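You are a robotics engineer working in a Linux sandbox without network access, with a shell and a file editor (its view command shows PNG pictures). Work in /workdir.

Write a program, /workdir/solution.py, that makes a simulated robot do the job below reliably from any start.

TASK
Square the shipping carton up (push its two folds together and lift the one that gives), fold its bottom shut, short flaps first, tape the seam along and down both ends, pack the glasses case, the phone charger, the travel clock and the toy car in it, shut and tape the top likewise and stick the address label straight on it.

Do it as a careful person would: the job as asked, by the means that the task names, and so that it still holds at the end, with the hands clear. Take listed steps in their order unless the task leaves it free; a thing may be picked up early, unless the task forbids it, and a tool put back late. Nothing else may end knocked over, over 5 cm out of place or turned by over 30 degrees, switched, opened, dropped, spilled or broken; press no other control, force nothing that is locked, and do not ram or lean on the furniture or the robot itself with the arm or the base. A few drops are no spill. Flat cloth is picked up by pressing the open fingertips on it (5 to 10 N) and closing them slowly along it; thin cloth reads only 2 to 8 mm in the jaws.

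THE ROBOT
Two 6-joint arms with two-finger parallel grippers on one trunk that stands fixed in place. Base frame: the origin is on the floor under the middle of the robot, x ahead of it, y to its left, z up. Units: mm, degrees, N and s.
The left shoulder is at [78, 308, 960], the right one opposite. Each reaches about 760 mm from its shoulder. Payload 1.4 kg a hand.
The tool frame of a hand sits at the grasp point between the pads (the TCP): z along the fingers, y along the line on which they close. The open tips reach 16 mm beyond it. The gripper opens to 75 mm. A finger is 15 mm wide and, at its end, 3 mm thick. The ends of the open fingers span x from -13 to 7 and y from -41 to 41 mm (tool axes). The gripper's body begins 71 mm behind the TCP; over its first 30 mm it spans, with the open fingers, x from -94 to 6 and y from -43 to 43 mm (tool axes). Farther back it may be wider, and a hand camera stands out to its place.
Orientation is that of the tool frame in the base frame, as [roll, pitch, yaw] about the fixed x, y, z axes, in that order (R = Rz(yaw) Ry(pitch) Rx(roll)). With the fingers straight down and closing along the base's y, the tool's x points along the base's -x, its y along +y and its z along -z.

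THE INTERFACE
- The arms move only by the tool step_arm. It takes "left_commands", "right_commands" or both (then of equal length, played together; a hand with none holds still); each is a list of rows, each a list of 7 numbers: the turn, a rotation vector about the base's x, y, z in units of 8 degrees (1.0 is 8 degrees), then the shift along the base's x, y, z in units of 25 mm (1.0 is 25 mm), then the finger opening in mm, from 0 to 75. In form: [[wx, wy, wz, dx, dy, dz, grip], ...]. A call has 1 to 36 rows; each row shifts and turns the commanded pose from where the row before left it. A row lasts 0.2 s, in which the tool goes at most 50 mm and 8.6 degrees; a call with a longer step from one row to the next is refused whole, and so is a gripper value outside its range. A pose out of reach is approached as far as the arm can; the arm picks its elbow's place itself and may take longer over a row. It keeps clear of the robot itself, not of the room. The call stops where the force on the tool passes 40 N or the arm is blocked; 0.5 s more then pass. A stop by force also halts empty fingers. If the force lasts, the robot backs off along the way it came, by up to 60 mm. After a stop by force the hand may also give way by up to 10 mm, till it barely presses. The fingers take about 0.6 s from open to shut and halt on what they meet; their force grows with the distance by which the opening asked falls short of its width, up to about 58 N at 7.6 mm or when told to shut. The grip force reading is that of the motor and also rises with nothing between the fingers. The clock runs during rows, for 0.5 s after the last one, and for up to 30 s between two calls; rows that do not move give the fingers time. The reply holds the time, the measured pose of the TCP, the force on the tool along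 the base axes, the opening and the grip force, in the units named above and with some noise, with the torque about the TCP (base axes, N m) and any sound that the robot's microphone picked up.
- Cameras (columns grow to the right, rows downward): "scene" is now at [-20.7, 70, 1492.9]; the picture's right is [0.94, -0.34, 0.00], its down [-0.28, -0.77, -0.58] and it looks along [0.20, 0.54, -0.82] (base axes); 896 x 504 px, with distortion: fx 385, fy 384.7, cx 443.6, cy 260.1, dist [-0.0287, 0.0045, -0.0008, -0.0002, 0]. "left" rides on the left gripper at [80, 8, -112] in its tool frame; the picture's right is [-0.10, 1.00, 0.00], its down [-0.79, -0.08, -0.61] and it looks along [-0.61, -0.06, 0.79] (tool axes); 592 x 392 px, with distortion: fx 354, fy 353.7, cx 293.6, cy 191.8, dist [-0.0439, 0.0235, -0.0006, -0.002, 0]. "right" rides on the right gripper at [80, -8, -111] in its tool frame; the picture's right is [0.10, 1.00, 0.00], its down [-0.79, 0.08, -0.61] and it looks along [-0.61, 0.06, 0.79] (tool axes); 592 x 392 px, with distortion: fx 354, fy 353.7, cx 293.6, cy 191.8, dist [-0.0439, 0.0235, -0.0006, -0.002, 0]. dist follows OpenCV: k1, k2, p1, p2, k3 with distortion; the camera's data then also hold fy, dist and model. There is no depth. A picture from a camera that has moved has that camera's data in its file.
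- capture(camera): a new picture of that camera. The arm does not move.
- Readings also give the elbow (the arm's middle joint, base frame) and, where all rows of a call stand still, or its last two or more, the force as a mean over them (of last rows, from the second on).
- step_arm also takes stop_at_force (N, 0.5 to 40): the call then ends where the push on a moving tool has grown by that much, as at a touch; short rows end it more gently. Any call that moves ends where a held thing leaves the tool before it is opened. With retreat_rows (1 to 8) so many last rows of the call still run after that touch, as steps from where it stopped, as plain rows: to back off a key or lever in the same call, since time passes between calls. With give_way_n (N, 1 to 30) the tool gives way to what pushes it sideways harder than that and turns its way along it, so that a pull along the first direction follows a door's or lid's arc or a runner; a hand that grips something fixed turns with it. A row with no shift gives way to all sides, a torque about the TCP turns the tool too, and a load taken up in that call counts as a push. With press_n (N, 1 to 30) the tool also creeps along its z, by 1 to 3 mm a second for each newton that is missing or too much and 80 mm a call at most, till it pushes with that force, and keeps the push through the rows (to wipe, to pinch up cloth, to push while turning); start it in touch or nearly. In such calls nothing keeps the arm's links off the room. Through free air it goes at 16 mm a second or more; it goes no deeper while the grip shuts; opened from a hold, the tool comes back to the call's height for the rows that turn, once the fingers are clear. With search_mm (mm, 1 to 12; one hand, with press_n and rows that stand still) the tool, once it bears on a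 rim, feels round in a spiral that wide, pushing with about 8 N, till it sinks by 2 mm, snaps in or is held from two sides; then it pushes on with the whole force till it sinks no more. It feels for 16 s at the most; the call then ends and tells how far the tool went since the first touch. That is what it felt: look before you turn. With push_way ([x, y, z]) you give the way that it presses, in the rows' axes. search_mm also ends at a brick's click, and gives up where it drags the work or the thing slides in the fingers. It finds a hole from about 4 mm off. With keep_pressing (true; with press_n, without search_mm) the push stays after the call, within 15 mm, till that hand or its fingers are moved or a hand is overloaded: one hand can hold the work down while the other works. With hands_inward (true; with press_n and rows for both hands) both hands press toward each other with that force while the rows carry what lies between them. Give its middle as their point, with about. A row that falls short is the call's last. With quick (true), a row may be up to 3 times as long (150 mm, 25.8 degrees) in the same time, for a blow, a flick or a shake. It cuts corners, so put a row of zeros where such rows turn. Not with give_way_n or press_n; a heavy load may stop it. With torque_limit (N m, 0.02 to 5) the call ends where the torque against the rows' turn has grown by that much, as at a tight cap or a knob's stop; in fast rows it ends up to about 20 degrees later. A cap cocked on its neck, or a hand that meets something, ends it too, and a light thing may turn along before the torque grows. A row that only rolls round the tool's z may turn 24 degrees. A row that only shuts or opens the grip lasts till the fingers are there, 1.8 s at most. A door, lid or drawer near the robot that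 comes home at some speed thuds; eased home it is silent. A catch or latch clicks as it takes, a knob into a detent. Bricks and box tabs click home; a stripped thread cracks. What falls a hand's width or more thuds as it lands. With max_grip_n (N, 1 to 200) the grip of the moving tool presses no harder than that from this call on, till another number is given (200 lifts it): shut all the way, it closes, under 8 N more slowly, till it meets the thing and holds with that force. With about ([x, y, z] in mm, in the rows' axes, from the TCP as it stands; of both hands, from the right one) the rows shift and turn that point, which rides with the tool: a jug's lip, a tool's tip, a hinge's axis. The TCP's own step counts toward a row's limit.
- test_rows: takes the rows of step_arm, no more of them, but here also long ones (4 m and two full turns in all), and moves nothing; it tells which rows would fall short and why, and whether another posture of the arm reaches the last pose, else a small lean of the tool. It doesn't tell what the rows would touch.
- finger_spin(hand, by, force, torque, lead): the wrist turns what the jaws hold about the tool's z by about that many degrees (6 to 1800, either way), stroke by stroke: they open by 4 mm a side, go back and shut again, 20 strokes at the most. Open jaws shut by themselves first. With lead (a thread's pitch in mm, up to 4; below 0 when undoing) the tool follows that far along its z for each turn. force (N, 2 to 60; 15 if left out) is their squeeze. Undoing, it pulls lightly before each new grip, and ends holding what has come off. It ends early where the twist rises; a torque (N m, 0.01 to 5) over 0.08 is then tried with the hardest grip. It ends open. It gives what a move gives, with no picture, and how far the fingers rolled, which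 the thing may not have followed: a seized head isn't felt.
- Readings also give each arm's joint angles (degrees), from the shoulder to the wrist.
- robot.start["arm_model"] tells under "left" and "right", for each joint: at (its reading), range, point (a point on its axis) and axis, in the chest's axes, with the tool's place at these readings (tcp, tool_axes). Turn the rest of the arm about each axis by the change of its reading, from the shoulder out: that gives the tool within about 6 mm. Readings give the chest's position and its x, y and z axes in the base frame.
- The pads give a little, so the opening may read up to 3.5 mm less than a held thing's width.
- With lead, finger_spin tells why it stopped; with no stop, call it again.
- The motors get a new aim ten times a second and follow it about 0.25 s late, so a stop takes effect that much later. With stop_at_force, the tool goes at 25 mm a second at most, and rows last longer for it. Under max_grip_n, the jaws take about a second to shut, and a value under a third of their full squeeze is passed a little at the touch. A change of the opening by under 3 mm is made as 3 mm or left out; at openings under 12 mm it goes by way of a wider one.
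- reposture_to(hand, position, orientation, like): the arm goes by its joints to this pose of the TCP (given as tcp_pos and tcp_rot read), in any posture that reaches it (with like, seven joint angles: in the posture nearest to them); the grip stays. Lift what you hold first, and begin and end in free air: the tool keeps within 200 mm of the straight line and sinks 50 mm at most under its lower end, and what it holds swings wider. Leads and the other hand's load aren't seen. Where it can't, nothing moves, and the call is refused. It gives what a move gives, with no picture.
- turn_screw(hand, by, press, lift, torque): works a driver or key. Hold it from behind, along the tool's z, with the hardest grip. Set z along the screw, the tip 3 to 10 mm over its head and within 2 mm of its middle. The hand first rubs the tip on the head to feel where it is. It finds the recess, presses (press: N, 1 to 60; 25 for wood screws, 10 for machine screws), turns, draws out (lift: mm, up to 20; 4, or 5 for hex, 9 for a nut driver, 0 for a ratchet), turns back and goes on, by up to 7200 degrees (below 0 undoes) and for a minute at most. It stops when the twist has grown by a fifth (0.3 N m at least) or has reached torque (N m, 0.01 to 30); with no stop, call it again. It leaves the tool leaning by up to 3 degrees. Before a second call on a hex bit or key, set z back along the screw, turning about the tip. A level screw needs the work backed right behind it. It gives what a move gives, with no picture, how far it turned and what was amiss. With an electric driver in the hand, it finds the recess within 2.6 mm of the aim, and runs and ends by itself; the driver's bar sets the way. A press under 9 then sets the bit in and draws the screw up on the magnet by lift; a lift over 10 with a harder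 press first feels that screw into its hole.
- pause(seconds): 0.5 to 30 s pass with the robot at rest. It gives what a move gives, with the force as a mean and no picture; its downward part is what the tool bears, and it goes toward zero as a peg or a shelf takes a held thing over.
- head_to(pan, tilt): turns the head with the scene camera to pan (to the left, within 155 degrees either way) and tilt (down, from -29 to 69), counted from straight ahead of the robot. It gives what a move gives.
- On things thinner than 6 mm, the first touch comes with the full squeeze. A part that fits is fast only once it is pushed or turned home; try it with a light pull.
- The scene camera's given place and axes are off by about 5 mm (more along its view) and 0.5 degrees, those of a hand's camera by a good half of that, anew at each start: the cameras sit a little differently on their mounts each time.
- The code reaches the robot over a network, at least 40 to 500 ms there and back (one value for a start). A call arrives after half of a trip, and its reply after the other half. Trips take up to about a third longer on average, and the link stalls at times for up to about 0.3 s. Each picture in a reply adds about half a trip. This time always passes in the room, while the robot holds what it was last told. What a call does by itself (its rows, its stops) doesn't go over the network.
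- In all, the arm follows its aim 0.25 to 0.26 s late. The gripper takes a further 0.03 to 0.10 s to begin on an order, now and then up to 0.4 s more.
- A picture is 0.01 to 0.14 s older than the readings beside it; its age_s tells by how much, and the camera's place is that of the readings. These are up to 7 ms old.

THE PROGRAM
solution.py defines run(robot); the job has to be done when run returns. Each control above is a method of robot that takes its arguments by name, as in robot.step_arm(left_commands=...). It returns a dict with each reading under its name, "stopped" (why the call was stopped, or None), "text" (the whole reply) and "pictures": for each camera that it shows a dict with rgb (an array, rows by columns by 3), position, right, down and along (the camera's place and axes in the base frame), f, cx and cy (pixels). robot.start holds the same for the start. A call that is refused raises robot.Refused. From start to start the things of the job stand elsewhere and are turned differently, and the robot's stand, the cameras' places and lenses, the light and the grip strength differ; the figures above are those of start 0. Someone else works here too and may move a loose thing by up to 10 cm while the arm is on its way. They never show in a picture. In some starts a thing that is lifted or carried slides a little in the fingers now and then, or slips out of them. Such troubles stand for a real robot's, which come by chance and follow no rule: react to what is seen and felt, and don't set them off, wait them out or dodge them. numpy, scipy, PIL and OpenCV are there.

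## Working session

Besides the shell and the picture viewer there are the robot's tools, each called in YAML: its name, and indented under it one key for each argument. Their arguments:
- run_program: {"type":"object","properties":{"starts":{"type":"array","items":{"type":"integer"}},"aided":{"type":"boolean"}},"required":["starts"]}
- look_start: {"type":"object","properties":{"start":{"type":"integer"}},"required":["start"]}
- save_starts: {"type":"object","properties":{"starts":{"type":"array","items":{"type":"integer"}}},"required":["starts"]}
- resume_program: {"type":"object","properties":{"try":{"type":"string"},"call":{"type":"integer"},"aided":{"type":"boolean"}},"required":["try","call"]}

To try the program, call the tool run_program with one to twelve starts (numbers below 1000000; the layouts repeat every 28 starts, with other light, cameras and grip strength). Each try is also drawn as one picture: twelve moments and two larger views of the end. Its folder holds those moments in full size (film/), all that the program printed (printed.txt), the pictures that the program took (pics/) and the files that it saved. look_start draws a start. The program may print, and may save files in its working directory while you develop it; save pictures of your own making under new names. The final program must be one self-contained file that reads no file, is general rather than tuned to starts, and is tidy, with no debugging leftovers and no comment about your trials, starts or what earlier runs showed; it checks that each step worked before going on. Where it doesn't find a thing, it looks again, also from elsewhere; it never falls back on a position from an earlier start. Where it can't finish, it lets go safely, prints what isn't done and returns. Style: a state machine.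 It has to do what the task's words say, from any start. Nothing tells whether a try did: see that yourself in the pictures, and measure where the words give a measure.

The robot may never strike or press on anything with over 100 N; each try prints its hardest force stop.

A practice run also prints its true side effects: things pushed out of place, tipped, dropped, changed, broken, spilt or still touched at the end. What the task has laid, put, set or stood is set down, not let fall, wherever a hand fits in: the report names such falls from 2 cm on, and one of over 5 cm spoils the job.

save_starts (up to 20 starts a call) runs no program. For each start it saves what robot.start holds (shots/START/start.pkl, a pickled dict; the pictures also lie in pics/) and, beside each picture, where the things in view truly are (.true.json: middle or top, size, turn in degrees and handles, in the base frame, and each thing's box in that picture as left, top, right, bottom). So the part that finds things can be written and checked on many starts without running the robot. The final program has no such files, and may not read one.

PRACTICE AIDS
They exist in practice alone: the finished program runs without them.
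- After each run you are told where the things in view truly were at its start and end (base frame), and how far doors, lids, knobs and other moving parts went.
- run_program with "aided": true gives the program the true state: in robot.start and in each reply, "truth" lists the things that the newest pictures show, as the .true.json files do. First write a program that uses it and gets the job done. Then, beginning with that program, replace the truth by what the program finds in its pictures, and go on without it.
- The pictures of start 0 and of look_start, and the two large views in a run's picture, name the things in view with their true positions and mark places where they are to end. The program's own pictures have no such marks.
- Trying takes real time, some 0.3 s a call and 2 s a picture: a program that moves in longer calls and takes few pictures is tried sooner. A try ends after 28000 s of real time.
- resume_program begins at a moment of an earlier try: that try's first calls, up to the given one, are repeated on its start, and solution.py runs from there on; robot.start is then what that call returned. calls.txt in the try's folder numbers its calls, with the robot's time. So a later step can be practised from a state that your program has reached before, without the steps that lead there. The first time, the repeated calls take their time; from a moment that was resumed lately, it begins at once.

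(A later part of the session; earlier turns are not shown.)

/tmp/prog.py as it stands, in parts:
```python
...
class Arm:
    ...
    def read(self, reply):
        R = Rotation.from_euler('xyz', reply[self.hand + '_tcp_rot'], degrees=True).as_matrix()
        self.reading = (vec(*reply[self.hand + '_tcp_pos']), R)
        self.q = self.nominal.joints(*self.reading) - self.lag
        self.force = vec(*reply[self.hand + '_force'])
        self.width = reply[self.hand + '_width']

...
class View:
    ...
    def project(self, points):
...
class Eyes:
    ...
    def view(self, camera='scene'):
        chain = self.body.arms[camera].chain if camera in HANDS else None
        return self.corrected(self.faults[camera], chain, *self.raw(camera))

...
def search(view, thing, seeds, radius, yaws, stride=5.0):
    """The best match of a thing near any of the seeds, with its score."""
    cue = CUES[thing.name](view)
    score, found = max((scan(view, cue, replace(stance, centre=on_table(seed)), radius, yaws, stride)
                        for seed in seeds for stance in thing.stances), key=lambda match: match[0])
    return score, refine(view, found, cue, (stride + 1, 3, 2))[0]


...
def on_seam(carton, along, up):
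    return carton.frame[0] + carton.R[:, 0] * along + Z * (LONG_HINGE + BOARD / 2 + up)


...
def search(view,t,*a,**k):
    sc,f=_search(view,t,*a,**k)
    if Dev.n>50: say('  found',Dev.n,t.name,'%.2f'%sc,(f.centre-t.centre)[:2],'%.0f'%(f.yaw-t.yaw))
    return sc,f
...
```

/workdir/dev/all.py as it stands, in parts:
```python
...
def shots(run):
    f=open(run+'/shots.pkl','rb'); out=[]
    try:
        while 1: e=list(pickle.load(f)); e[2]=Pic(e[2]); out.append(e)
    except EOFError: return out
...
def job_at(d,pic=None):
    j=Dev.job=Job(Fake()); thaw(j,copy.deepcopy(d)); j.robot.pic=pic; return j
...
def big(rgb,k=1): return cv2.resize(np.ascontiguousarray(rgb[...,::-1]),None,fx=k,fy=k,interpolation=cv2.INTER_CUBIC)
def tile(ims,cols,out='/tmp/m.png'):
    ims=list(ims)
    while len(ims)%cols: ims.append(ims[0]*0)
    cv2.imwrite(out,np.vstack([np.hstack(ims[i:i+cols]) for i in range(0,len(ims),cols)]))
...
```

```bash
cd /workdir && grep "R\[\|  tape\|feel\|heard" runs/125_start129/log.txt | cut -c1-150 | sed 's/lbf.*\/90//' | tail -32; python3 - <<'E'
exec(open('/workdir/dev/all.py').read())
S=shots('runs/125_start129'); ims=[]
for e in S:
    if 'check_tape' in e[5] and e[1]=='left': ims.append(cv2.resize(big(e[2]['rgb'][:240,120:480]),(420,280)))
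for e in S:
    if e[5][-2]=='check_tape' and e[1]=='scene':
        j=job_at(e[3],e[2]); v=j.eyes.view(); x,y=v.project(on_seam(j.things['carton'],-60,0)).astype(int); ims.append(cv2.resize(big(e[2]['rgb'][y-50:y+50,x-75:x+75]),(420,280),interpolation=cv2.INTER_CUBIC))
tile(ims,3)
E
```

```text
  >> 301 heard: rip, snap
302 tape l -3,-2,-2 p0 w22 r -1,-3,-5 p0 w0  R[-149    1   13] b42 y-1
  tape .#########
343 tape r -1,-2,-4 p14 w0  R[28 -5 31] b49 y0
344 tape l -1,0,-2 p0 w22  R[29 -8 10] b49 y-1
  >> 347 heard: rip, rip, rip, rip
348 tape l -1,-1,0 p0 w22  R[-125  -14  -24] b57 y-2
  >> 349 heard: snap, rip
349 feel l -1,15,-5 p4 w22  R[-122   -2  -36] b53 y0
  feel [-7.4  7.6 -0. ]
  >> 350 heard: rip, snap
351 tape l -1,-2,1 p0 w22 r 1,-1,-6 p0 w0  R[-147  -11   16] b43 y-1
  tape .#########
403 tape r -2,0,-5 p14 w0  R[28 -5 30] b48 y0
404 tape l -2,2,-1 p0 w22  R[27 -2 10] b48 y0
  >> 409 heard: rip, rip, rip, rip
410 tape l -1,-2,-2 p0 w22  R[-123   -7  -27] b57 y-1
  >> 412 heard: snap, rip
412 feel l -3,14,-5 p4 w22  R[-123    5  -36] b53 y1
  feel [-7.8  6.2 -0. ]
  >> 413 heard: rip, snap
414 tape l 0,0,0 p0 w22 r -1,-2,-5 p0 w0  R[-149    1   14] b42 y-1
  tape .#########
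448 tape r -3,-1,-4 p14 w0  R[29 -5 31] b48 y0
449 tape l -1,3,-1 p0 w22  R[27  5 10] b48 y0
  >> 454 heard: rip, rip, rip, rip
455 tape l -1,-1,-1 p0 w22  R[-124    0  -25] b57 y-1
  >> 456 heard: rip
456 feel l -4,13,-8 p4 w22  R[-122   12  -39] b53 y1
  feel [-7.9  6.3 -0. ]
  >> 457 heard: rip, snap
458 tape l 0,-3,-1 p0 w22 r -1,3,-3 p0 w0  R[-145    3   13] b42 y-1
```

View /tmp/m.png

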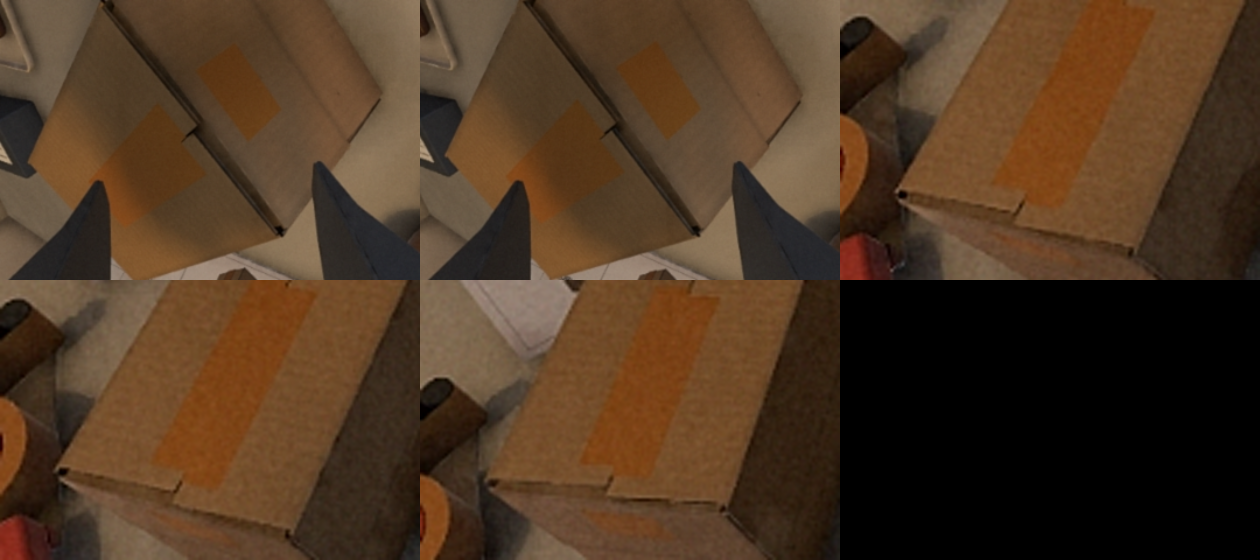

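```bash
cd /workdir && cat > dev/tp.py <<'E'
import re,glob,sys,numpy as np
rows=[]
for f in sorted(f for p in sys.argv[1:] for f in glob.glob('/workdir/runs/%s_*/log.txt'%p)):
    L=open(f).read().split('\n')
    for i,l in enumerate(L):
        m=re.match(r'(\d+) feel l (\S+) p(\d+) .*R\[ *(\S+) +(\S+) +(\S+)\] b(\d+)',l)
        if not m: continue
        k=max(j for j in range(i) if re.match(r'\d+ tape l',L[j])); p=re.search(r'R\[ *(\S+) +(\S+) +(\S+)\] b(\d+)',L[k])
        snd=' '.join(x.split('heard:')[1] for x in L[k+1:i] if 'heard' in x); aft=' '.join(x.split('heard:')[1] for x in L[i:i+3] if 'heard' in x)
        pre=' '.join(x.split('heard:')[1] for x in L[k-2:k] if 'heard' in x)
        t=next((x for x in L[i:i+14] if x.startswith('  tape ')),''); bad=any('not stuck' in x for x in L[i:i+16])
        if p: rows.append((f[14:26],m[1],m[2],m[3],[int(v) for v in p.groups()],[int(v) for v in m.groups()[3:]],'snap' in pre,snd,aft,t,bad))
A=np.array([r[4]+r[5] for r in rows]); ok=(abs(abs(A[:,0])-130)<25)
print(len(rows),ok.sum()); print(np.percentile(A[ok][:,[2,3,6,7]],(0,5,25,50,75,95,100),axis=0).T)
from collections import Counter
print(Counter((r[6],r[7],r[8],r[10]) for r in rows).most_common()); print(Counter(r[3] for r in rows))
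for r in rows:
    if r[10] or 'snap' in r[7] or r[5][2]<-34: print(*r)
E
python3 dev/tp.py 105 109 113 118 125; grep -n "def feel" -A22 src/b_arms.py
```

```text
174 174
[[-33.   -28.   -25.   -22.   -20.   -16.   -13.  ]
 [ 55.    55.    56.    56.    57.    57.    58.  ]
 [-40.   -35.   -31.   -28.   -26.   -19.65 -15.  ]
 [ 52.    53.    54.    55.    55.    56.    57.  ]]
[((False, ' rip', ' rip, snap', False), 88), ((False, ' rip', ' rip, snap, rip, snap', False), 72), ((False, ' snap, rip', ' rip, snap', True), 4), ((False, ' rip', ' rip, snap, rip, snap, rip, snap', False), 2), ((False, '', '', True), 1), ((False, '', ' rip, snap', True), 1), ((False, '', ' rip, snap, rip, snap', False), 1), ((False, ' rip', ' snap, rip, snap', False), 1), ((False, ' snap, rip', ' rip, snap, rip, snap', True), 1), ((False, ' snap, rip', ' rip, snap', False), 1), ((False, '', ' rip, rip, snap, rip, snap', False), 1), ((False, ' rip', ' rip, snap, rip, snap, rip, snap, rip, snap', False), 1)]
Counter({'4': 174})
105_start90/ 275 1,-1,-1 4 [-142, -18, -25, 55] [-125, -20, -27, 55] False     tape ........############# True
105_start90/ 326 1,-3,1 4 [-139, -15, -19, 56] [-124, -13, -22, 55] False   rip, snap   tape ........############# True
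109_start104 302 -4,5,-10 4 [-140, 2, -28, 56] [-128, 3, -36, 55] False  rip  rip, snap   tape ##################### False
113_start119 660 -7,2,-9 4 [-133, -2, -28, 56] [-124, -1, -37, 54] False  snap, rip  rip, snap, rip, snap   tape ##################### True
113_start120 206 -2,3,-8 4 [-138, 4, -25, 56] [-127, 4, -35, 54] False  rip  rip, snap   tape ########## False
113_start122 290 -2,4,-6 4 [-132, -2, -21, 56] [-126, 1, -35, 53] False  rip  rip, snap   tape ##################### False
118_start129 202 -2,15,-3 4 [-126, -4, -28, 57] [-122, 5, -36, 53] False  snap, rip  rip, snap   tape .######### True
118_start129 253 0,18,-4 4 [-128, -4, -33, 56] [-121, 10, -36, 53] False  snap, rip  rip, snap  False
125_start129 300 -3,13,-8 4 [-128, 0, -26, 57] [-122, 12, -40, 53] False  snap, rip  rip, snap   tape .######### True
125_start129 349 -1,15,-5 4 [-125, -14, -24, 57] [-122, -2, -36, 53] False  snap, rip  rip, snap   tape .######### True
125_start129 412 -3,14,-5 4 [-123, -7, -27, 57] [-123, 5, -36, 53] False  snap, rip  rip, snap   tape .######### True
125_start129 456 -4,13,-8 4 [-124, 0, -25, 57] [-122, 12, -39, 53] False  rip  rip, snap  False
382:    def feel(self, hand, way, aim):
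383-        """Press lightly on a surface at an aim; tell by how much it lies off the aim."""
384-        self.go(step=5, **{hand: [aim.by(push=NONE), aim.by(way, push=way * 4)]})
385-        return way * dot(self.arms[hand].here(aim.at).point - aim.point, way)
386-
387-    def set_grip(self, force=200, **openings):
388-        for hand, opening in openings.items():
389-            self.arms[hand].grip = opening
390-        self.move(rest=2, max_grip_n=force, **{hand: self.arms[hand].aim for hand in openings})
391-
392-    def set_down(self, hand):
393-        """Lower what a hand holds till it rests on something, and let go."""
394-        arm = self.arms[hand]
395-        height = TABLE.gaps(arm.balls(arm.q)).min()
396-        self.move(step=5, stop_at_force=8, **{hand: arm.here().by(Z * -height)})
397-        arm.let_go()
398-        self.set_grip(**{hand: 75})
399-
400-    def clearance(self, obstacles, **postures):
401-        """For each ball of the arms at these postures, its distance from the obstacles and from the other arm."""
402-        balls = {hand: arm.balls(postures.get(hand, arm.q)) for hand, arm in self.arms.items()}
403-        return np.concatenate([np.minimum((obstacles + TABLE).gaps(balls[hand]),
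404-                                          gaps_between(balls[hand], balls[OTHER[hand]])) for hand in postures], axis=-1)
```

```bash
cd /workdir && wc -l src/*.py && grep -n "STROKE" -A14 src/f_moves.py | head -120
```

```text
   183 src/a_maths.py
   462 src/b_arms.py
    93 src/c_plan.py
   277 src/d_sight.py
   333 src/e_things.py
   461 src/f_moves.py
   655 src/g_job.py
     3 src/z_run.py
  2467 total
246:STROKE = ((-89, 10, 56, 1.5, 8), (-100, 14, 56, 0, 0), (-134, 12, 56, 0, 0), (-134, -23, 56, 0, 0),
247-          (-117, -23, 56, -6, 0), (-118, -61, 56, -6, 1), (-120, -61, 45, -7, 0), (-124, -61, 33, -7, 0),
248-          (-143, -56, 38, 0, 0), (-143, 20, 42, 0, 0))
249-
250-
251-def on_seam(carton, along, up):
252-    return carton.frame[0] + carton.R[:, 0] * along + Z * (LONG_HINGE + BOARD / 2 + up)
253-
254-
255-def fetching(gun, carton):
256-    """The left hand comes down on the handle of the lying gun."""
257-    def path(ahead, rise):
258-        grasp = Aim(gun.point(*GUN_HOLD), gun.R @ GUN_AXES, grip=60, near=carton.blocks)
259-        return [grasp.by(gun.R[:, 0] * ahead + Z * rise), grasp]
260-
--
325:        return landing[:1] * 4 + landing + [rolling(*stage) for stage in STROKE + STROKE[-1:]]
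326-
327-    def holder(along, lean, toward, roll):
328-        R = axes(leaning(heading(carton.yaw + toward), lean), heading(roll))
329-        angles = np.maximum((45, 48, 62, 76, 90, 90), 90 * (carton.upper[3] > 80))
330-        aims = [Aim(near.point(angle, 55, off, along), R, TIP, near.normal(angle) * -force, 0,
331-                    shut.blocks + Blocks(near.block(angle), far.block(45)))
332-                for angle, off, force in zip(angles, (25, 5, 5, 5, 3, 25), (0, 1, 3, 6, 14, 0))]
333:        against = [aims[-2].by(brace=ahead * -0.65 * forward) for *_, forward, _ in STROKE]
334-        return aims[:-1] + aims[-2:-1] * 4 + against + aims[-1:]
335-
336-    return {'left': Ways(gun, (40, 48, 58), load=GUN),
337-            'right': Ways(holder, (0, 60, 92), (0, 10, 55), (30, 90, 200), (90, 200, 330))}
338-
339-
340-def peering(hand, point, carton, slant=NONE, along=None):
341-    """A hand's camera looks at a point, as nearly as may be from above or at a given slant.
342-
343-    A long thing shows whole only if the picture's rows run along it.
344-    """
345-    def path(tilt_x, tilt_y, roll, distance):
346-        R = axes(X * sin(tilt_x) + Y * sin(tilt_y) - Z + slant, heading(roll)) @ axes(CLEAR_SIGHT, X).T
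347-        return [Aim(point, R, CAMERA_AT + CLEAR_SIGHT * distance, grip=75, near=carton.blocks)]
```

```bash
cd /workdir && grep -n "def tape" -A75 src/g_job.py | head -190; grep -n "def feel" -A40 src/b_arms.py
```

```text
461:    def tape(self):
462-        carton, body = self.make_room([taping]), self.body
463-        seat = self.take_gun()
464-        self.make_sure_of('carton')
465-        self.begin(taping(carton))
466-        view = self.eyes.view('left')
467-        if not -3 < handle_end(view) - seat < 5:
468-            raise Setback('the tape gun has slid in the fingers')
469-        offset = seam_offset(view, body.left.here(), carton) + (0, 6, -6)[self.bad_strips % 3]
470-        gun, holder = (choice.aims for choice in self.plan(taping(carton, offset)).values())
471-        self.intended = with_flaps(carton, short=90, long=90)
472-        body.go(right=holder[1:5], step=6)
473-        body.reach(left=gun[5], step=8)
474-        body.go(left=gun[6:13], step=6, turn=3)
475-        body.settle('left', tolerance=3)
476-        wall = body.feel('left', carton.R[:, 0], gun[13])
477-        body.go(left=[aim.by(wall) for aim in gun[13:]], right=holder[13:], step=6, turn=3)
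478-        self.park('right')
479-        self.put_back('left')
480-        self.check_tape(carton.upper)
481-        self.strips += 1
482-        if self.strips % 2:
483-            self.things['carton'] = self.things['carton'].end_for_end()
484-
485-    def check_tape(self, flaps_before):
486-        """See that the tape runs along the seam, as far as it should by now, and down the near end."""
487-        carton, view = with_flaps(self.find_carton(), short=90, long=90), self.eyes.view()
488-        along, across, _ = carton.R.T
489-        on_top = tape_shows(view, on_seam(carton, np.arange(-100, 101 * (self.strips % 2), 10)[:, None], 0), across)
490-        self.things['carton'] = carton if on_top.mean() > 0.4 else replace(carton, upper=flaps_before)
491-        end = on_seam(carton, -LENGTH / 2 - BOARD, np.arange(-45, -9, 5)[:, None])
492-        if dot(unit(end[0] - view.p), along) < 0.2:
493-            self.begin(peering('left', end[-1], self.things['carton'], along))
494-            view = self.eyes.view('left')
495-        if not on_top.all() or tape_shows(view, end, across).mean() < 0.8:
496-            self.bad_strips += 1
497-            raise Setback('the tape has not stuck all the way')
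498-
499-    def tidy_gun(self):
500-        self.look_at_gun()
501-        for _ in range(3):
502-            if self.things['gun'].way_to(self.gun_home) > 30:
503-                self.slide_gun(self.gun_home)
504-        if self.things['gun'].way_to(self.gun_home) > 35:
505-            raise Setback('the tape gun is not in its place')
506-        self.gun_back = True
507-
508-    def free_good(self, name):
509-        """Look at a good closely; if it lies too near the trunk to be taken squarely, slide it out first."""
510-        view, good = self.look_closely(name, 'right'), self.things[name]
511-        gap = TRUNK.gaps(good.moved(Z * 40).bulk.balls(10)).min()
512-        return self.slide(name, [good.moved(X * (42 - gap))], GENTLE) if gap < AMPLE + 3 * self.in_a_row else view
513-
514-    def pack(self):
515-        body = self.body
516-        waiting = [name for name in GOODS if name not in self.packed]
517-        name = waiting[0]
518-
519-        def ways_at(spot, k=0):
520-            others = sum((self.things[other].bulk for other in waiting[k + 1:]), self.things['tray'].bulk)
521-            return packing(spot, self.things[waiting[k]], others, self.packed + waiting[:k])
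522-
523-        def check_hold():
524-            if abs(body.right.width - GOODS[name].width) > 9:
525-                raise Setback(f'the {name} is not in the hand')
526-
527-        view = self.free_good(name)
528-        if name == 'charger':
529-            either_way = (self.things[name].moved(NONE, turn) for turn in (0, 180))
530-            self.things[name] = max(either_way, key=partial(prong_lines, view))
531-        carton = self.make_room([partial(ways_at, k=k) for k in range(len(waiting))], 'tray', *waiting)
532-        hover, pick, place, within, above = self.plan(ways_at(carton), 'tray', *waiting)['right'].aims
533-        self.approach(right=hover)
534-        self.make_sure_of(name, 'right')
535-        body.reach(right=[pick.by(pick.R[:, 2] * -30), pick], step=12)
536-        body.set_grip(GENTLE, right=0)
382:    def feel(self, hand, way, aim):
383-        """Press lightly on a surface at an aim; tell by how much it lies off the aim."""
384-        self.go(step=5, **{hand: [aim.by(push=NONE), aim.by(way, push=way * 4)]})
385-        return way * dot(self.arms[hand].here(aim.at).point - aim.point, way)
386-
387-    def set_grip(self, force=200, **openings):
388-        for hand, opening in openings.items():
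389-            self.arms[hand].grip = opening
390-        self.move(rest=2, max_grip_n=force, **{hand: self.arms[hand].aim for hand in openings})
391-
392-    def set_down(self, hand):
393-        """Lower what a hand holds till it rests on something, and let go."""
394-        arm = self.arms[hand]
395-        height = TABLE.gaps(arm.balls(arm.q)).min()
396-        self.move(step=5, stop_at_force=8, **{hand: arm.here().by(Z * -height)})
397-        arm.let_go()
398-        self.set_grip(**{hand: 75})
399-
400-    def clearance(self, obstacles, **postures):
401-        """For each ball of the arms at these postures, its distance from the obstacles and from the other arm."""
402-        balls = {hand: arm.balls(postures.get(hand, arm.q)) for hand, arm in self.arms.items()}
403-        return np.concatenate([np.minimum((obstacles + TABLE).gaps(balls[hand]),
404-                                          gaps_between(balls[hand], balls[OTHER[hand]])) for hand in postures], axis=-1)
405-
406-    def route(self, obstacles, margin, **goals):
407-        """A free way for one hand, or a straight and free one for both, as their postures; None if there is none."""
408-        starts = {hand: self.arms[hand].joints(self.arms[hand].aim) for hand in goals}
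409-        ends = {hand: self.arms[hand].joints(goal) for hand, goal in goals.items()}
410-        start, end = (np.concatenate(list(postures.values())) for postures in (starts, ends))
411-        at_start, at_end = self.clearance(obstacles, **starts), self.clearance(obstacles, **ends)
412-
413-        def clearance(postures):
414-            return self.clearance(obstacles, **dict(zip(goals, np.hsplit(postures, len(goals)))))
415-
416-        def is_free(a, b):
417-            line = joint_line(a, b, 2.0)
418-            wanted = np.minimum(at_start + 0.5 * norm(line - start)[:, None], at_end + 0.5 * norm(line - end)[:, None])
419-            return bool((clearance(line) > np.minimum(wanted - 3, margin)).all())
420-
421-        if is_free(start, end):
422-            return [start, end]
```

```bash
cd /workdir && sed -n 232,337p src/f_moves.py; cat dev/tp.py
```

```text
    return {hand: Ways(partial(path, side), (24 - 6 * side, 30 - 5 * side, 36), (-40, 0, 40), FACES)
            for hand, side in zip(HANDS, (1, 3))}


# The tape gun in the left hand, whose fingers slant along the handle toward the roller.
GUN_HOLD, GUN_NOSE, GUN_AXES = vec(-55, -17, 29), vec(143, -52, 29), axes(leaning(X, 42), -X)
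GUN_BALLS = np.array([(*vec(35, 8, 29) + 30 * heading(angle), 30) for angle in range(0, 360, 60)]
                     + [(x, y, z, 13) for x, y in ((143, -52), (125, -30), (105, -5)) for z in (13, 45)]
                     + [(x, -17, 29, 17) for x in range(-140, -20, 25)]
                     + [(x, -34 - x / 10, 3, 5) for x in range(-30, 120, 36)], float)
GUN = Load(4.1, (vec(25, -2, 29) - GUN_HOLD) @ GUN_AXES, carried(GUN_BALLS, -GUN_HOLD @ GUN_AXES, GUN_AXES.T))
ROLLER = (GUN_NOSE - GUN_HOLD) @ GUN_AXES
# The roller's way: along the seam and above it, the handle's lean ahead, and the push ahead and down.
# On the end wall the gun is tilted back till its blade cuts.
STROKE = ((-89, 10, 56, 1.5, 8), (-100, 14, 56, 0, 0), (-134, 12, 56, 0, 0), (-134, -23, 56, 0, 0),
          (-117, -23, 56, -6, 0), (-118, -61, 56, -6, 1), (-120, -61, 45, -7, 0), (-124, -61, 33, -7, 0),
          (-143, -56, 38, 0, 0), (-143, 20, 42, 0, 0))


def on_seam(carton, along, up):
    return carton.frame[0] + carton.R[:, 0] * along + Z * (LONG_HINGE + BOARD / 2 + up)


def fetching(gun, carton):
    """The left hand comes down on the handle of the lying gun."""
    def path(ahead, rise):
        grasp = Aim(gun.point(*GUN_HOLD), gun.R @ GUN_AXES, grip=60, near=carton.blocks)
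        return [grasp.by(gun.R[:, 0] * ahead + Z * rise), grasp]

    return {'left': Ways(path, (-20, 0, 60), (45, 60, 70))}


def laying_flat(gun, carton):
    """The left fingertips tip the gun, which stands on edge, over onto its side plate."""
    def path(lean, toward, roll):
        R = axes(leaning(heading(toward), lean), heading(roll))
        return [Aim(gun.point(0, aside, up), R, TIP, grip=0, near=carton.blocks + (gun.bulk if aside > 0 else Blocks()))
                for aside, up in ((60, 200), (60, 92), (-50, 92), (-40, 200))]

    return {'left': Ways(path, (0, 20, 85), (-180, 0, 180), (0, 180, 360))}


def sliding(thing, goal, near):
    """A hand takes a good by its sides, or the gun by its handle or else its roller, and slides it to a goal."""
    def ways(hand, hold, turns, grip, leans, leeway=0, room=AMPLE):
        def path(lean, aside, face, off, turn):
            R = rot(Z, turn) @ axes(leaning(X, lean) + Y * sin(aside), X * np.sign(face))
            first, last = (Aim(at.point(*hold) + heading(at.yaw + turn) * off, at.R @ R, grip=grip, near=near)
                           for at in (thing, goal))
            before, after = (aim.by(Z * 35 - aim.R[..., 2] * 30) for aim in (first, last))
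            return [before, first, first.by(grip=0), first.by(grip=0, push=Z * 3), last.by(grip=0, push=Z * 3),
                    last.by(grip=0), last, after]

        return {hand: Ways(path, leans, (-27, 0, 27), FACES, (-leeway, 0, leeway), turns, room=room)}

    good = GOODS.get(thing.name)
    if good:
        return [ways(hand, Z * 29, [good.turn] * 3, good.width + 12, (-12, 15, 42), good.leeway) for hand in HANDS]
    handle = thing.shape.centre[0] + thing.shape.R[0] @ (GUN_HOLD - SHAPES['gun'].centre[0])
    roller = (thing.shape.centre[-1], [180] * 3, 75) if thing.toppled else (GUN_NOSE + Z * 8, (100, 150, 200), 60)
    return [*(ways(hand, handle, (0, 0, 0), 56, (-25, 15, 42)) for hand in HANDS),
            ways('left', *roller, (-40, 15, 70), room=SCANT)]


def seam_offset(view, hold, carton):
    """How far aside the roller has to go to meet the seam, by where the hand's camera shows the gun and the carton.

    The gun pivots in the jaws, and its roller is twice as far from them as its roll.
    """
    R = hold.R @ GUN_AXES.T
    origin = hold.tcp - R @ GUN_HOLD
    shift, (share,) = fit_edges(lambda shift: [(view, TAPE_ROLL.placed(origin + R @ shift, R))], [brownness(view)],
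                                vec(3, 3, 10), (22, 12, 6, 3), spacing=2)
    if share < 0.2:
        raise Setback('the tape gun sits badly in the hand')
    seen, share = refine(view, carton, cardboard(view), (14, 8, 5, 3), SHAPES['gun'].placed(origin, R))
    seam = seen.point(-LENGTH / 3, 0, 0) if share > 0.55 else carton.centre
    return dot(seam - carton.centre - 2 * R @ shift, carton.R[:, 1])


def taping(carton, offset=0.0):
    """The right hand holds the near flap down; the roller shuts the far one and tapes to the near end and down it."""
    shut = with_flaps(carton, short=90, long=90)
    far, near = shut.flap(1), shut.flap(3)
    ahead, across = -carton.R[:, 0], carton.R[:, 1]

    def rolling(along, up, lean, forward, down):
        R = axes(-across, leaning(-ahead, lean)) @ GUN_AXES
        return Aim(on_seam(carton, along, up) + across * offset, R, ROLLER, ahead * forward - Z * down, 0)

    def gun(lean):
        landing = [rolling(22, up, lean, 0, down).by(FLAP * (far.radial(max(angle, carton.upper[1])) - far.inward))
                   for angle, up, down in ((45, 35, 0), (45, 15, 0), (60, 12, 4), (75, 12, 6), (90, 12, 11))]
        return landing[:1] * 4 + landing + [rolling(*stage) for stage in STROKE + STROKE[-1:]]

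    def holder(along, lean, toward, roll):
        R = axes(leaning(heading(carton.yaw + toward), lean), heading(roll))
        angles = np.maximum((45, 48, 62, 76, 90, 90), 90 * (carton.upper[3] > 80))
        aims = [Aim(near.point(angle, 55, off, along), R, TIP, near.normal(angle) * -force, 0,
                    shut.blocks + Blocks(near.block(angle), far.block(45)))
                for angle, off, force in zip(angles, (25, 5, 5, 5, 3, 25), (0, 1, 3, 6, 14, 0))]
        against = [aims[-2].by(brace=ahead * -0.65 * forward) for *_, forward, _ in STROKE]
        return aims[:-1] + aims[-2:-1] * 4 + against + aims[-1:]

    return {'left': Ways(gun, (40, 48, 58), load=GUN),
            'right': Ways(holder, (0, 60, 92), (0, 10, 55), (30, 90, 200), (90, 200, 330))}
import re,glob,sys,numpy as np
rows=[]
for f in sorted(f for p in sys.argv[1:] for f in glob.glob('/workdir/runs/%s_*/log.txt'%p)):
    L=open(f).read().split('\n')
    for i,l in enumerate(L):
        m=re.match(r'(\d+) feel l (\S+) p(\d+) .*R\[ *(\S+) +(\S+) +(\S+)\] b(\d+)',l)
        if not m: continue
        k=max(j for j in range(i) if re.match(r'\d+ tape l',L[j])); p=re.search(r'R\[ *(\S+) +(\S+) +(\S+)\] b(\d+)',L[k])
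        snd=' '.join(x.split('heard:')[1] for x in L[k+1:i] if 'heard' in x); aft=' '.join(x.split('heard:')[1] for x in L[i:i+3] if 'heard' in x)
        pre=' '.join(x.split('heard:')[1] for x in L[k-2:k] if 'heard' in x)
        t=next((x for x in L[i:i+14] if x.startswith('  tape ')),''); bad=any('not stuck' in x for x in L[i:i+16])
        if p: rows.append((f[14:26],m[1],m[2],m[3],[int(v) for v in p.groups()],[int(v) for v in m.groups()[3:]],'snap' in pre,snd,aft,t,bad))
A=np.array([r[4]+r[5] for r in rows]); ok=(abs(abs(A[:,0])-130)<25)
print(len(rows),ok.sum()); print(np.percentile(A[ok][:,[2,3,6,7]],(0,5,25,50,75,95,100),axis=0).T)
from collections import Counter
print(Counter((r[6],r[7],r[8],r[10]) for r in rows).most_common()); print(Counter(r[3] for r in rows))
for r in rows:
    if r[10] or 'snap' in r[7] or r[5][2]<-34: print(*r)
```

```bash
cd /workdir && sed -n 235,392p src/b_arms.py
```

```text
    def is_there(self, tolerance):
        return max(norm(self.miss()), norm(rotvec(self.aim.R @ self.here().R.T))) < tolerance


def joint_room(q):
    """By how much the joint nearest to its end stays clear of it."""
    return np.minimum(q - Q_LOW, Q_HIGH - q).min(axis=-1)


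def joint_line(a, b, step):
    return np.linspace(a, b, max(2, math.ceil(abs(b - a).max() / step) + 1))


def find_route(start, goal, is_free, clearance):
    """Postures between which straight moves of the joints are free; two trees grow till they meet."""
    rng = np.random.default_rng(0)
    trees = [[[start]], [[goal]]]
    for tree, reach in itertools.product(trees, (5, 8, 12, 16)):
        around = np.clip(tree[-1][-1] + reach * unit(rng.normal(size=(150, 6))), Q_LOW + 1, Q_HIGH - 1)
        clearest = around[np.argsort(np.exp(-clearance(around) / 12).sum(axis=1))[:20]]
        tree += itertools.islice((tree[-1] + [q] for q in clearest if is_free(tree[-1][-1], q)), 1)
    for k in range(500):
        grown, other = trees[k % 2], trees[1 - k % 2]
        target = rng.dirichlet((0.6, 0.6, 0.6)) @ [start, goal, PARKED] + rng.normal(0, 5 + k / 15, 6)
        target = np.clip(target, Q_LOW + 3, Q_HIGH - 3)
        branch = min(grown, key=lambda path: norm(path[-1] - target))
        target = branch[-1] + (target - branch[-1]) * min(1, rng.uniform(8, 50) / norm(target - branch[-1]))
        if not is_free(branch[-1], target):
            continue
        grown.append(branch + [target])
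        partner = min(other, key=lambda path: norm(path[-1] - target))
        if is_free(target, partner[-1]):
            path = (grown[-1] + partner[::-1])[::1 if k % 2 == 0 else -1]
            route, reached = [start], 0
            while reached < len(path) - 1:
                reached = next((j for j in range(len(path) - 1, reached + 1, -1)
                                if is_free(path[reached], path[j])), reached + 1)
                route.append(path[reached])
            return route
    return None


class Body:
    """Both arms."""

    def __init__(self, robot):
        self.robot = robot
        self.arms = {hand: Arm(hand, robot.start) for hand in HANDS}
        self.left, self.right = self.arms.values()

    def take(self, reply):
        for arm in self.arms.values():
            arm.read(reply)
        return reply

    def move(self, left=None, right=None, step=30.0, turn=6.0, rest=0, **options):
        """Lead the hands through their aims, in time with each other; tell why the robot stopped, if it did."""
        paths = {self.arms[hand]: [path] if isinstance(path, Aim) else list(path)
                 for hand, path in zip(HANDS, (left, right)) if path}
        rows = {arm: [] for arm in paths}
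        for arm in paths:
            if arm.adrift:
                self.restate(arm)
        for k in range(max(map(len, paths.values()))):
            aims = {arm: path[min(k, len(path) - 1)] for arm, path in paths.items()}
            count = math.ceil(max(arm.rows_needed(aim, step, turn) for arm, aim in aims.items()))
            for arm, aim in aims.items():
                rows[arm] += arm.rows_to(aim, count)
        for arm in rows:
            rows[arm] += [arm.row_to(*arm.command)] * rest
        for k in range(0, len(rows[arm]), 36):
            stopped = self.send({arm: rows[arm][k:] for arm in rows}, options)
            if stopped:
                return stopped
        return None

    def start_afresh(self):
        """Have both hands' poses restated before they next move."""
        self.left.adrift = self.right.adrift = True

    def restate(self, arm):
        """Tell the robot a hand's pose outright, since rows only add to whatever it commands."""
        p, R = arm.command
        with suppress(self.robot.Refused):
            self.take(self.robot.reposture_to(hand=arm.hand, position=p.tolist(), like=np.insert(arm.q, 2, 0).tolist(),
                                              orientation=Rotation.from_matrix(R).as_euler('xyz', True).tolist()))
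            arm.adrift = False

    def send(self, rows, options):
        """Run as many rows as one call takes. A stop resets both commands, a row out of reach only its own hand's."""
        reply = self.take(self.robot.step_arm(**{arm.hand + '_commands': rows[arm][:36] for arm in rows}, **options))
        short = dict(re.findall(r'(left|right) hand out of reach[^:]*: row (\d+)', reply['text']))
        for hand, arm in self.arms.items():
            if reply['stopped'] or hand in short:
                arm.forget()
            elif short:
                arm.take_back(rows.get(arm, [])[min(map(int, short.values())):])
        return reply['stopped'] or short and 'out of reach'

    def go(self, may_slip=False, **move):
        """A move that must not be stopped, unless by something that may well slip from between the fingers."""
        stopped = self.move(**move)
        if may_slip and 'left the tool' in str(stopped):
            stopped = self.move(**move)
        if stopped:
            raise Setback(f'the arm was stopped ({stopped})')

    def settle(self, *hands, tolerance=1.2):
        """Bring hands that are in free air exactly to their aims."""
        for _ in range(4):
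            astray = [self.arms[hand] for hand in hands if not self.arms[hand].is_there(tolerance)]
            if not astray:
                return
            for arm in astray:
                arm.correct()
            self.go(**{arm.hand: arm.aim for arm in astray})
        if max(norm(arm.miss()) for arm in astray) > 13:
            raise Setback("something is in the hand's way")

    def reach(self, tolerance=1.2, step=30.0, **paths):
        self.go(step=step, **paths)
        self.settle(*paths, tolerance=tolerance)

    def lead(self, **paths):
        """Lead hands up to the work, let them take hold and go on. Card that gives seems to slip from the jaws."""
        for begin, end in ((0, 1), (1, 2), (2, None)):
            parts = {hand: path[begin:end] for hand, path in paths.items()}
            self.go(may_slip=begin == 1, step=8, turn=4, rest=2 * (begin == 1), **parts)

    def insist(self, **paths):
        """Lead hands against something that yields; each pushes the harder, the more it stays behind."""
        more = dict.fromkeys(paths, 0.0)
        for aims in zip(*paths.values()):
            for _ in range(4):
                harder = {hand: aim.by(push=aim.push * (1 + more[hand] / max(norm(aim.push), 3)))
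                          for hand, aim in zip(paths, aims)}
                self.go(may_slip=True, step=7, turn=4, **harder)
                lacks = {hand: self.arms[hand].lack() for hand in paths}
                more = {hand: np.clip(more[hand] + np.clip(lack / 6, -1.5, 1.5), -2, 7) * bool(lack)
                        for hand, lack in lacks.items()}
                if max(lacks.values()) < 6:
                    break
            if max(lacks.values()) > 20:
                raise Setback('the card does not yield')
            self.settle(*(hand for hand, aim in zip(paths, aims) if aim.exact), tolerance=2)

    def feel(self, hand, way, aim):
        """Press lightly on a surface at an aim; tell by how much it lies off the aim."""
        self.go(step=5, **{hand: [aim.by(push=NONE), aim.by(way, push=way * 4)]})
        return way * dot(self.arms[hand].here(aim.at).point - aim.point, way)

    def set_grip(self, force=200, **openings):
        for hand, opening in openings.items():
            self.arms[hand].grip = opening
        self.move(rest=2, max_grip_n=force, **{hand: self.arms[hand].aim for hand in openings})

    def set_down(self, hand):
```

```bash
cd /workdir && python3 dev/tp.py 105 109 113 118 125 | cut -c1-260; python3 - <<'E'
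import re,glob,numpy as np
rows=[]
for f in sorted(f for p in '105 109 113 118'.split() for f in glob.glob('/workdir/runs/%s_*/log.txt'%p)):
    L=open(f).read().split('\n')
    for i,l in enumerate(L):
        m=re.match(r'(\d+) feel l (\S+) p(\d+) .*R\[ *(\S+) +(\S+) +(\S+)\] b(\d+)',l)
        if m and int(m[6])>-20: print(f[14:26],l[:200]); print('     ',L[i+1][:200])
E
```

```text
174 174
[[-33.   -28.   -25.   -22.   -20.   -16.   -13.  ]
 [ 55.    55.    56.    56.    57.    57.    58.  ]
 [-40.   -35.   -31.   -28.   -26.   -19.65 -15.  ]
 [ 52.    53.    54.    55.    55.    56.    57.  ]]
[((False, ' rip', ' rip, snap', False), 88), ((False, ' rip', ' rip, snap, rip, snap', False), 72), ((False, ' snap, rip', ' rip, snap', True), 4), ((False, ' rip', ' rip, snap, rip, snap, rip, snap', False), 2), ((False, '', '', True), 1), ((False, '', ' rip,
Counter({'4': 174})
105_start90/ 275 1,-1,-1 4 [-142, -18, -25, 55] [-125, -20, -27, 55] False     tape ........############# True
105_start90/ 326 1,-3,1 4 [-139, -15, -19, 56] [-124, -13, -22, 55] False   rip, snap   tape ........############# True
109_start104 302 -4,5,-10 4 [-140, 2, -28, 56] [-128, 3, -36, 55] False  rip  rip, snap   tape ##################### False
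113_start119 660 -7,2,-9 4 [-133, -2, -28, 56] [-124, -1, -37, 54] False  snap, rip  rip, snap, rip, snap   tape ##################### True
113_start120 206 -2,3,-8 4 [-138, 4, -25, 56] [-127, 4, -35, 54] False  rip  rip, snap   tape ########## False
113_start122 290 -2,4,-6 4 [-132, -2, -21, 56] [-126, 1, -35, 53] False  rip  rip, snap   tape ##################### False
118_start129 202 -2,15,-3 4 [-126, -4, -28, 57] [-122, 5, -36, 53] False  snap, rip  rip, snap   tape .######### True
118_start129 253 0,18,-4 4 [-128, -4, -33, 56] [-121, 10, -36, 53] False  snap, rip  rip, snap  False
125_start129 300 -3,13,-8 4 [-128, 0, -26, 57] [-122, 12, -40, 53] False  snap, rip  rip, snap   tape .######### True
125_start129 349 -1,15,-5 4 [-125, -14, -24, 57] [-122, -2, -36, 53] False  snap, rip  rip, snap   tape .######### True
125_start129 412 -3,14,-5 4 [-123, -7, -27, 57] [-123, 5, -36, 53] False  snap, rip  rip, snap   tape .######### True
125_start129 456 -4,13,-8 4 [-124, 0, -25, 57] [-122, 12, -39, 53] False  rip  rip, snap  False
105_start96/ 211 feel l 3,1,5 p4 w22 ftf=3 C=457,-23,866/-37/90 R[-120   -1  -15] b57 y-2
        feel [ 2.  -1.6  0. ]
105_start96/ 282 feel l 1,-4,7 p4 w22  C=598,-38,866/121/90 R[-130   -2  -17] b57 y-2
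        feel [ 2.7 -4.5  0. ]
105_start96/ 570 feel l 3,0,4 p4 w22 rw=87 C=393,-162,792/130/90 R[-129   -7  -18] b56 y-1
        feel [ 2.  -2.4  0. ]
105_start96/ 632 feel l 3,-2,7 p4 w22  C=551,98,792/-35/90 R[-123  -12  -16] b57 y-2
        feel [ 4.3 -3.   0. ]
109_start105 240 feel l 2,2,6 p4 w22 lbf=97 rbf=98 C=489,3,866/-34/90 R[-122    5  -17] b56 y0
        feel [ 1.6 -1.1  0. ]
109_start105 582 feel l 2,2,5 p4 w22 rw=87 C=472,9,792/148/90 R[-128    0  -18] b56 y0
        feel [ 1.6 -1.   0. ]
113_start116 675 feel l -2,3,0 p4 w22  C=539,223,792/-26/90 R[-128    7  -19] b55 y1
        feel [-1.9  1.  -0. ]
118_start136 258 feel l 1,-2,1 p4 w22 ktf=4 lbf=97 rbf=101 C=454,63,866/-29/90 R[-127    0  -19] b56 y-1
        feel [ 2.2 -1.3  0. ]
118_start136 712 feel l 0,5,1 p4 w22  C=549,174,792/-31/90 R[-126    5  -19] b54 y1
        feel [-1.2  0.7 -0. ]
```

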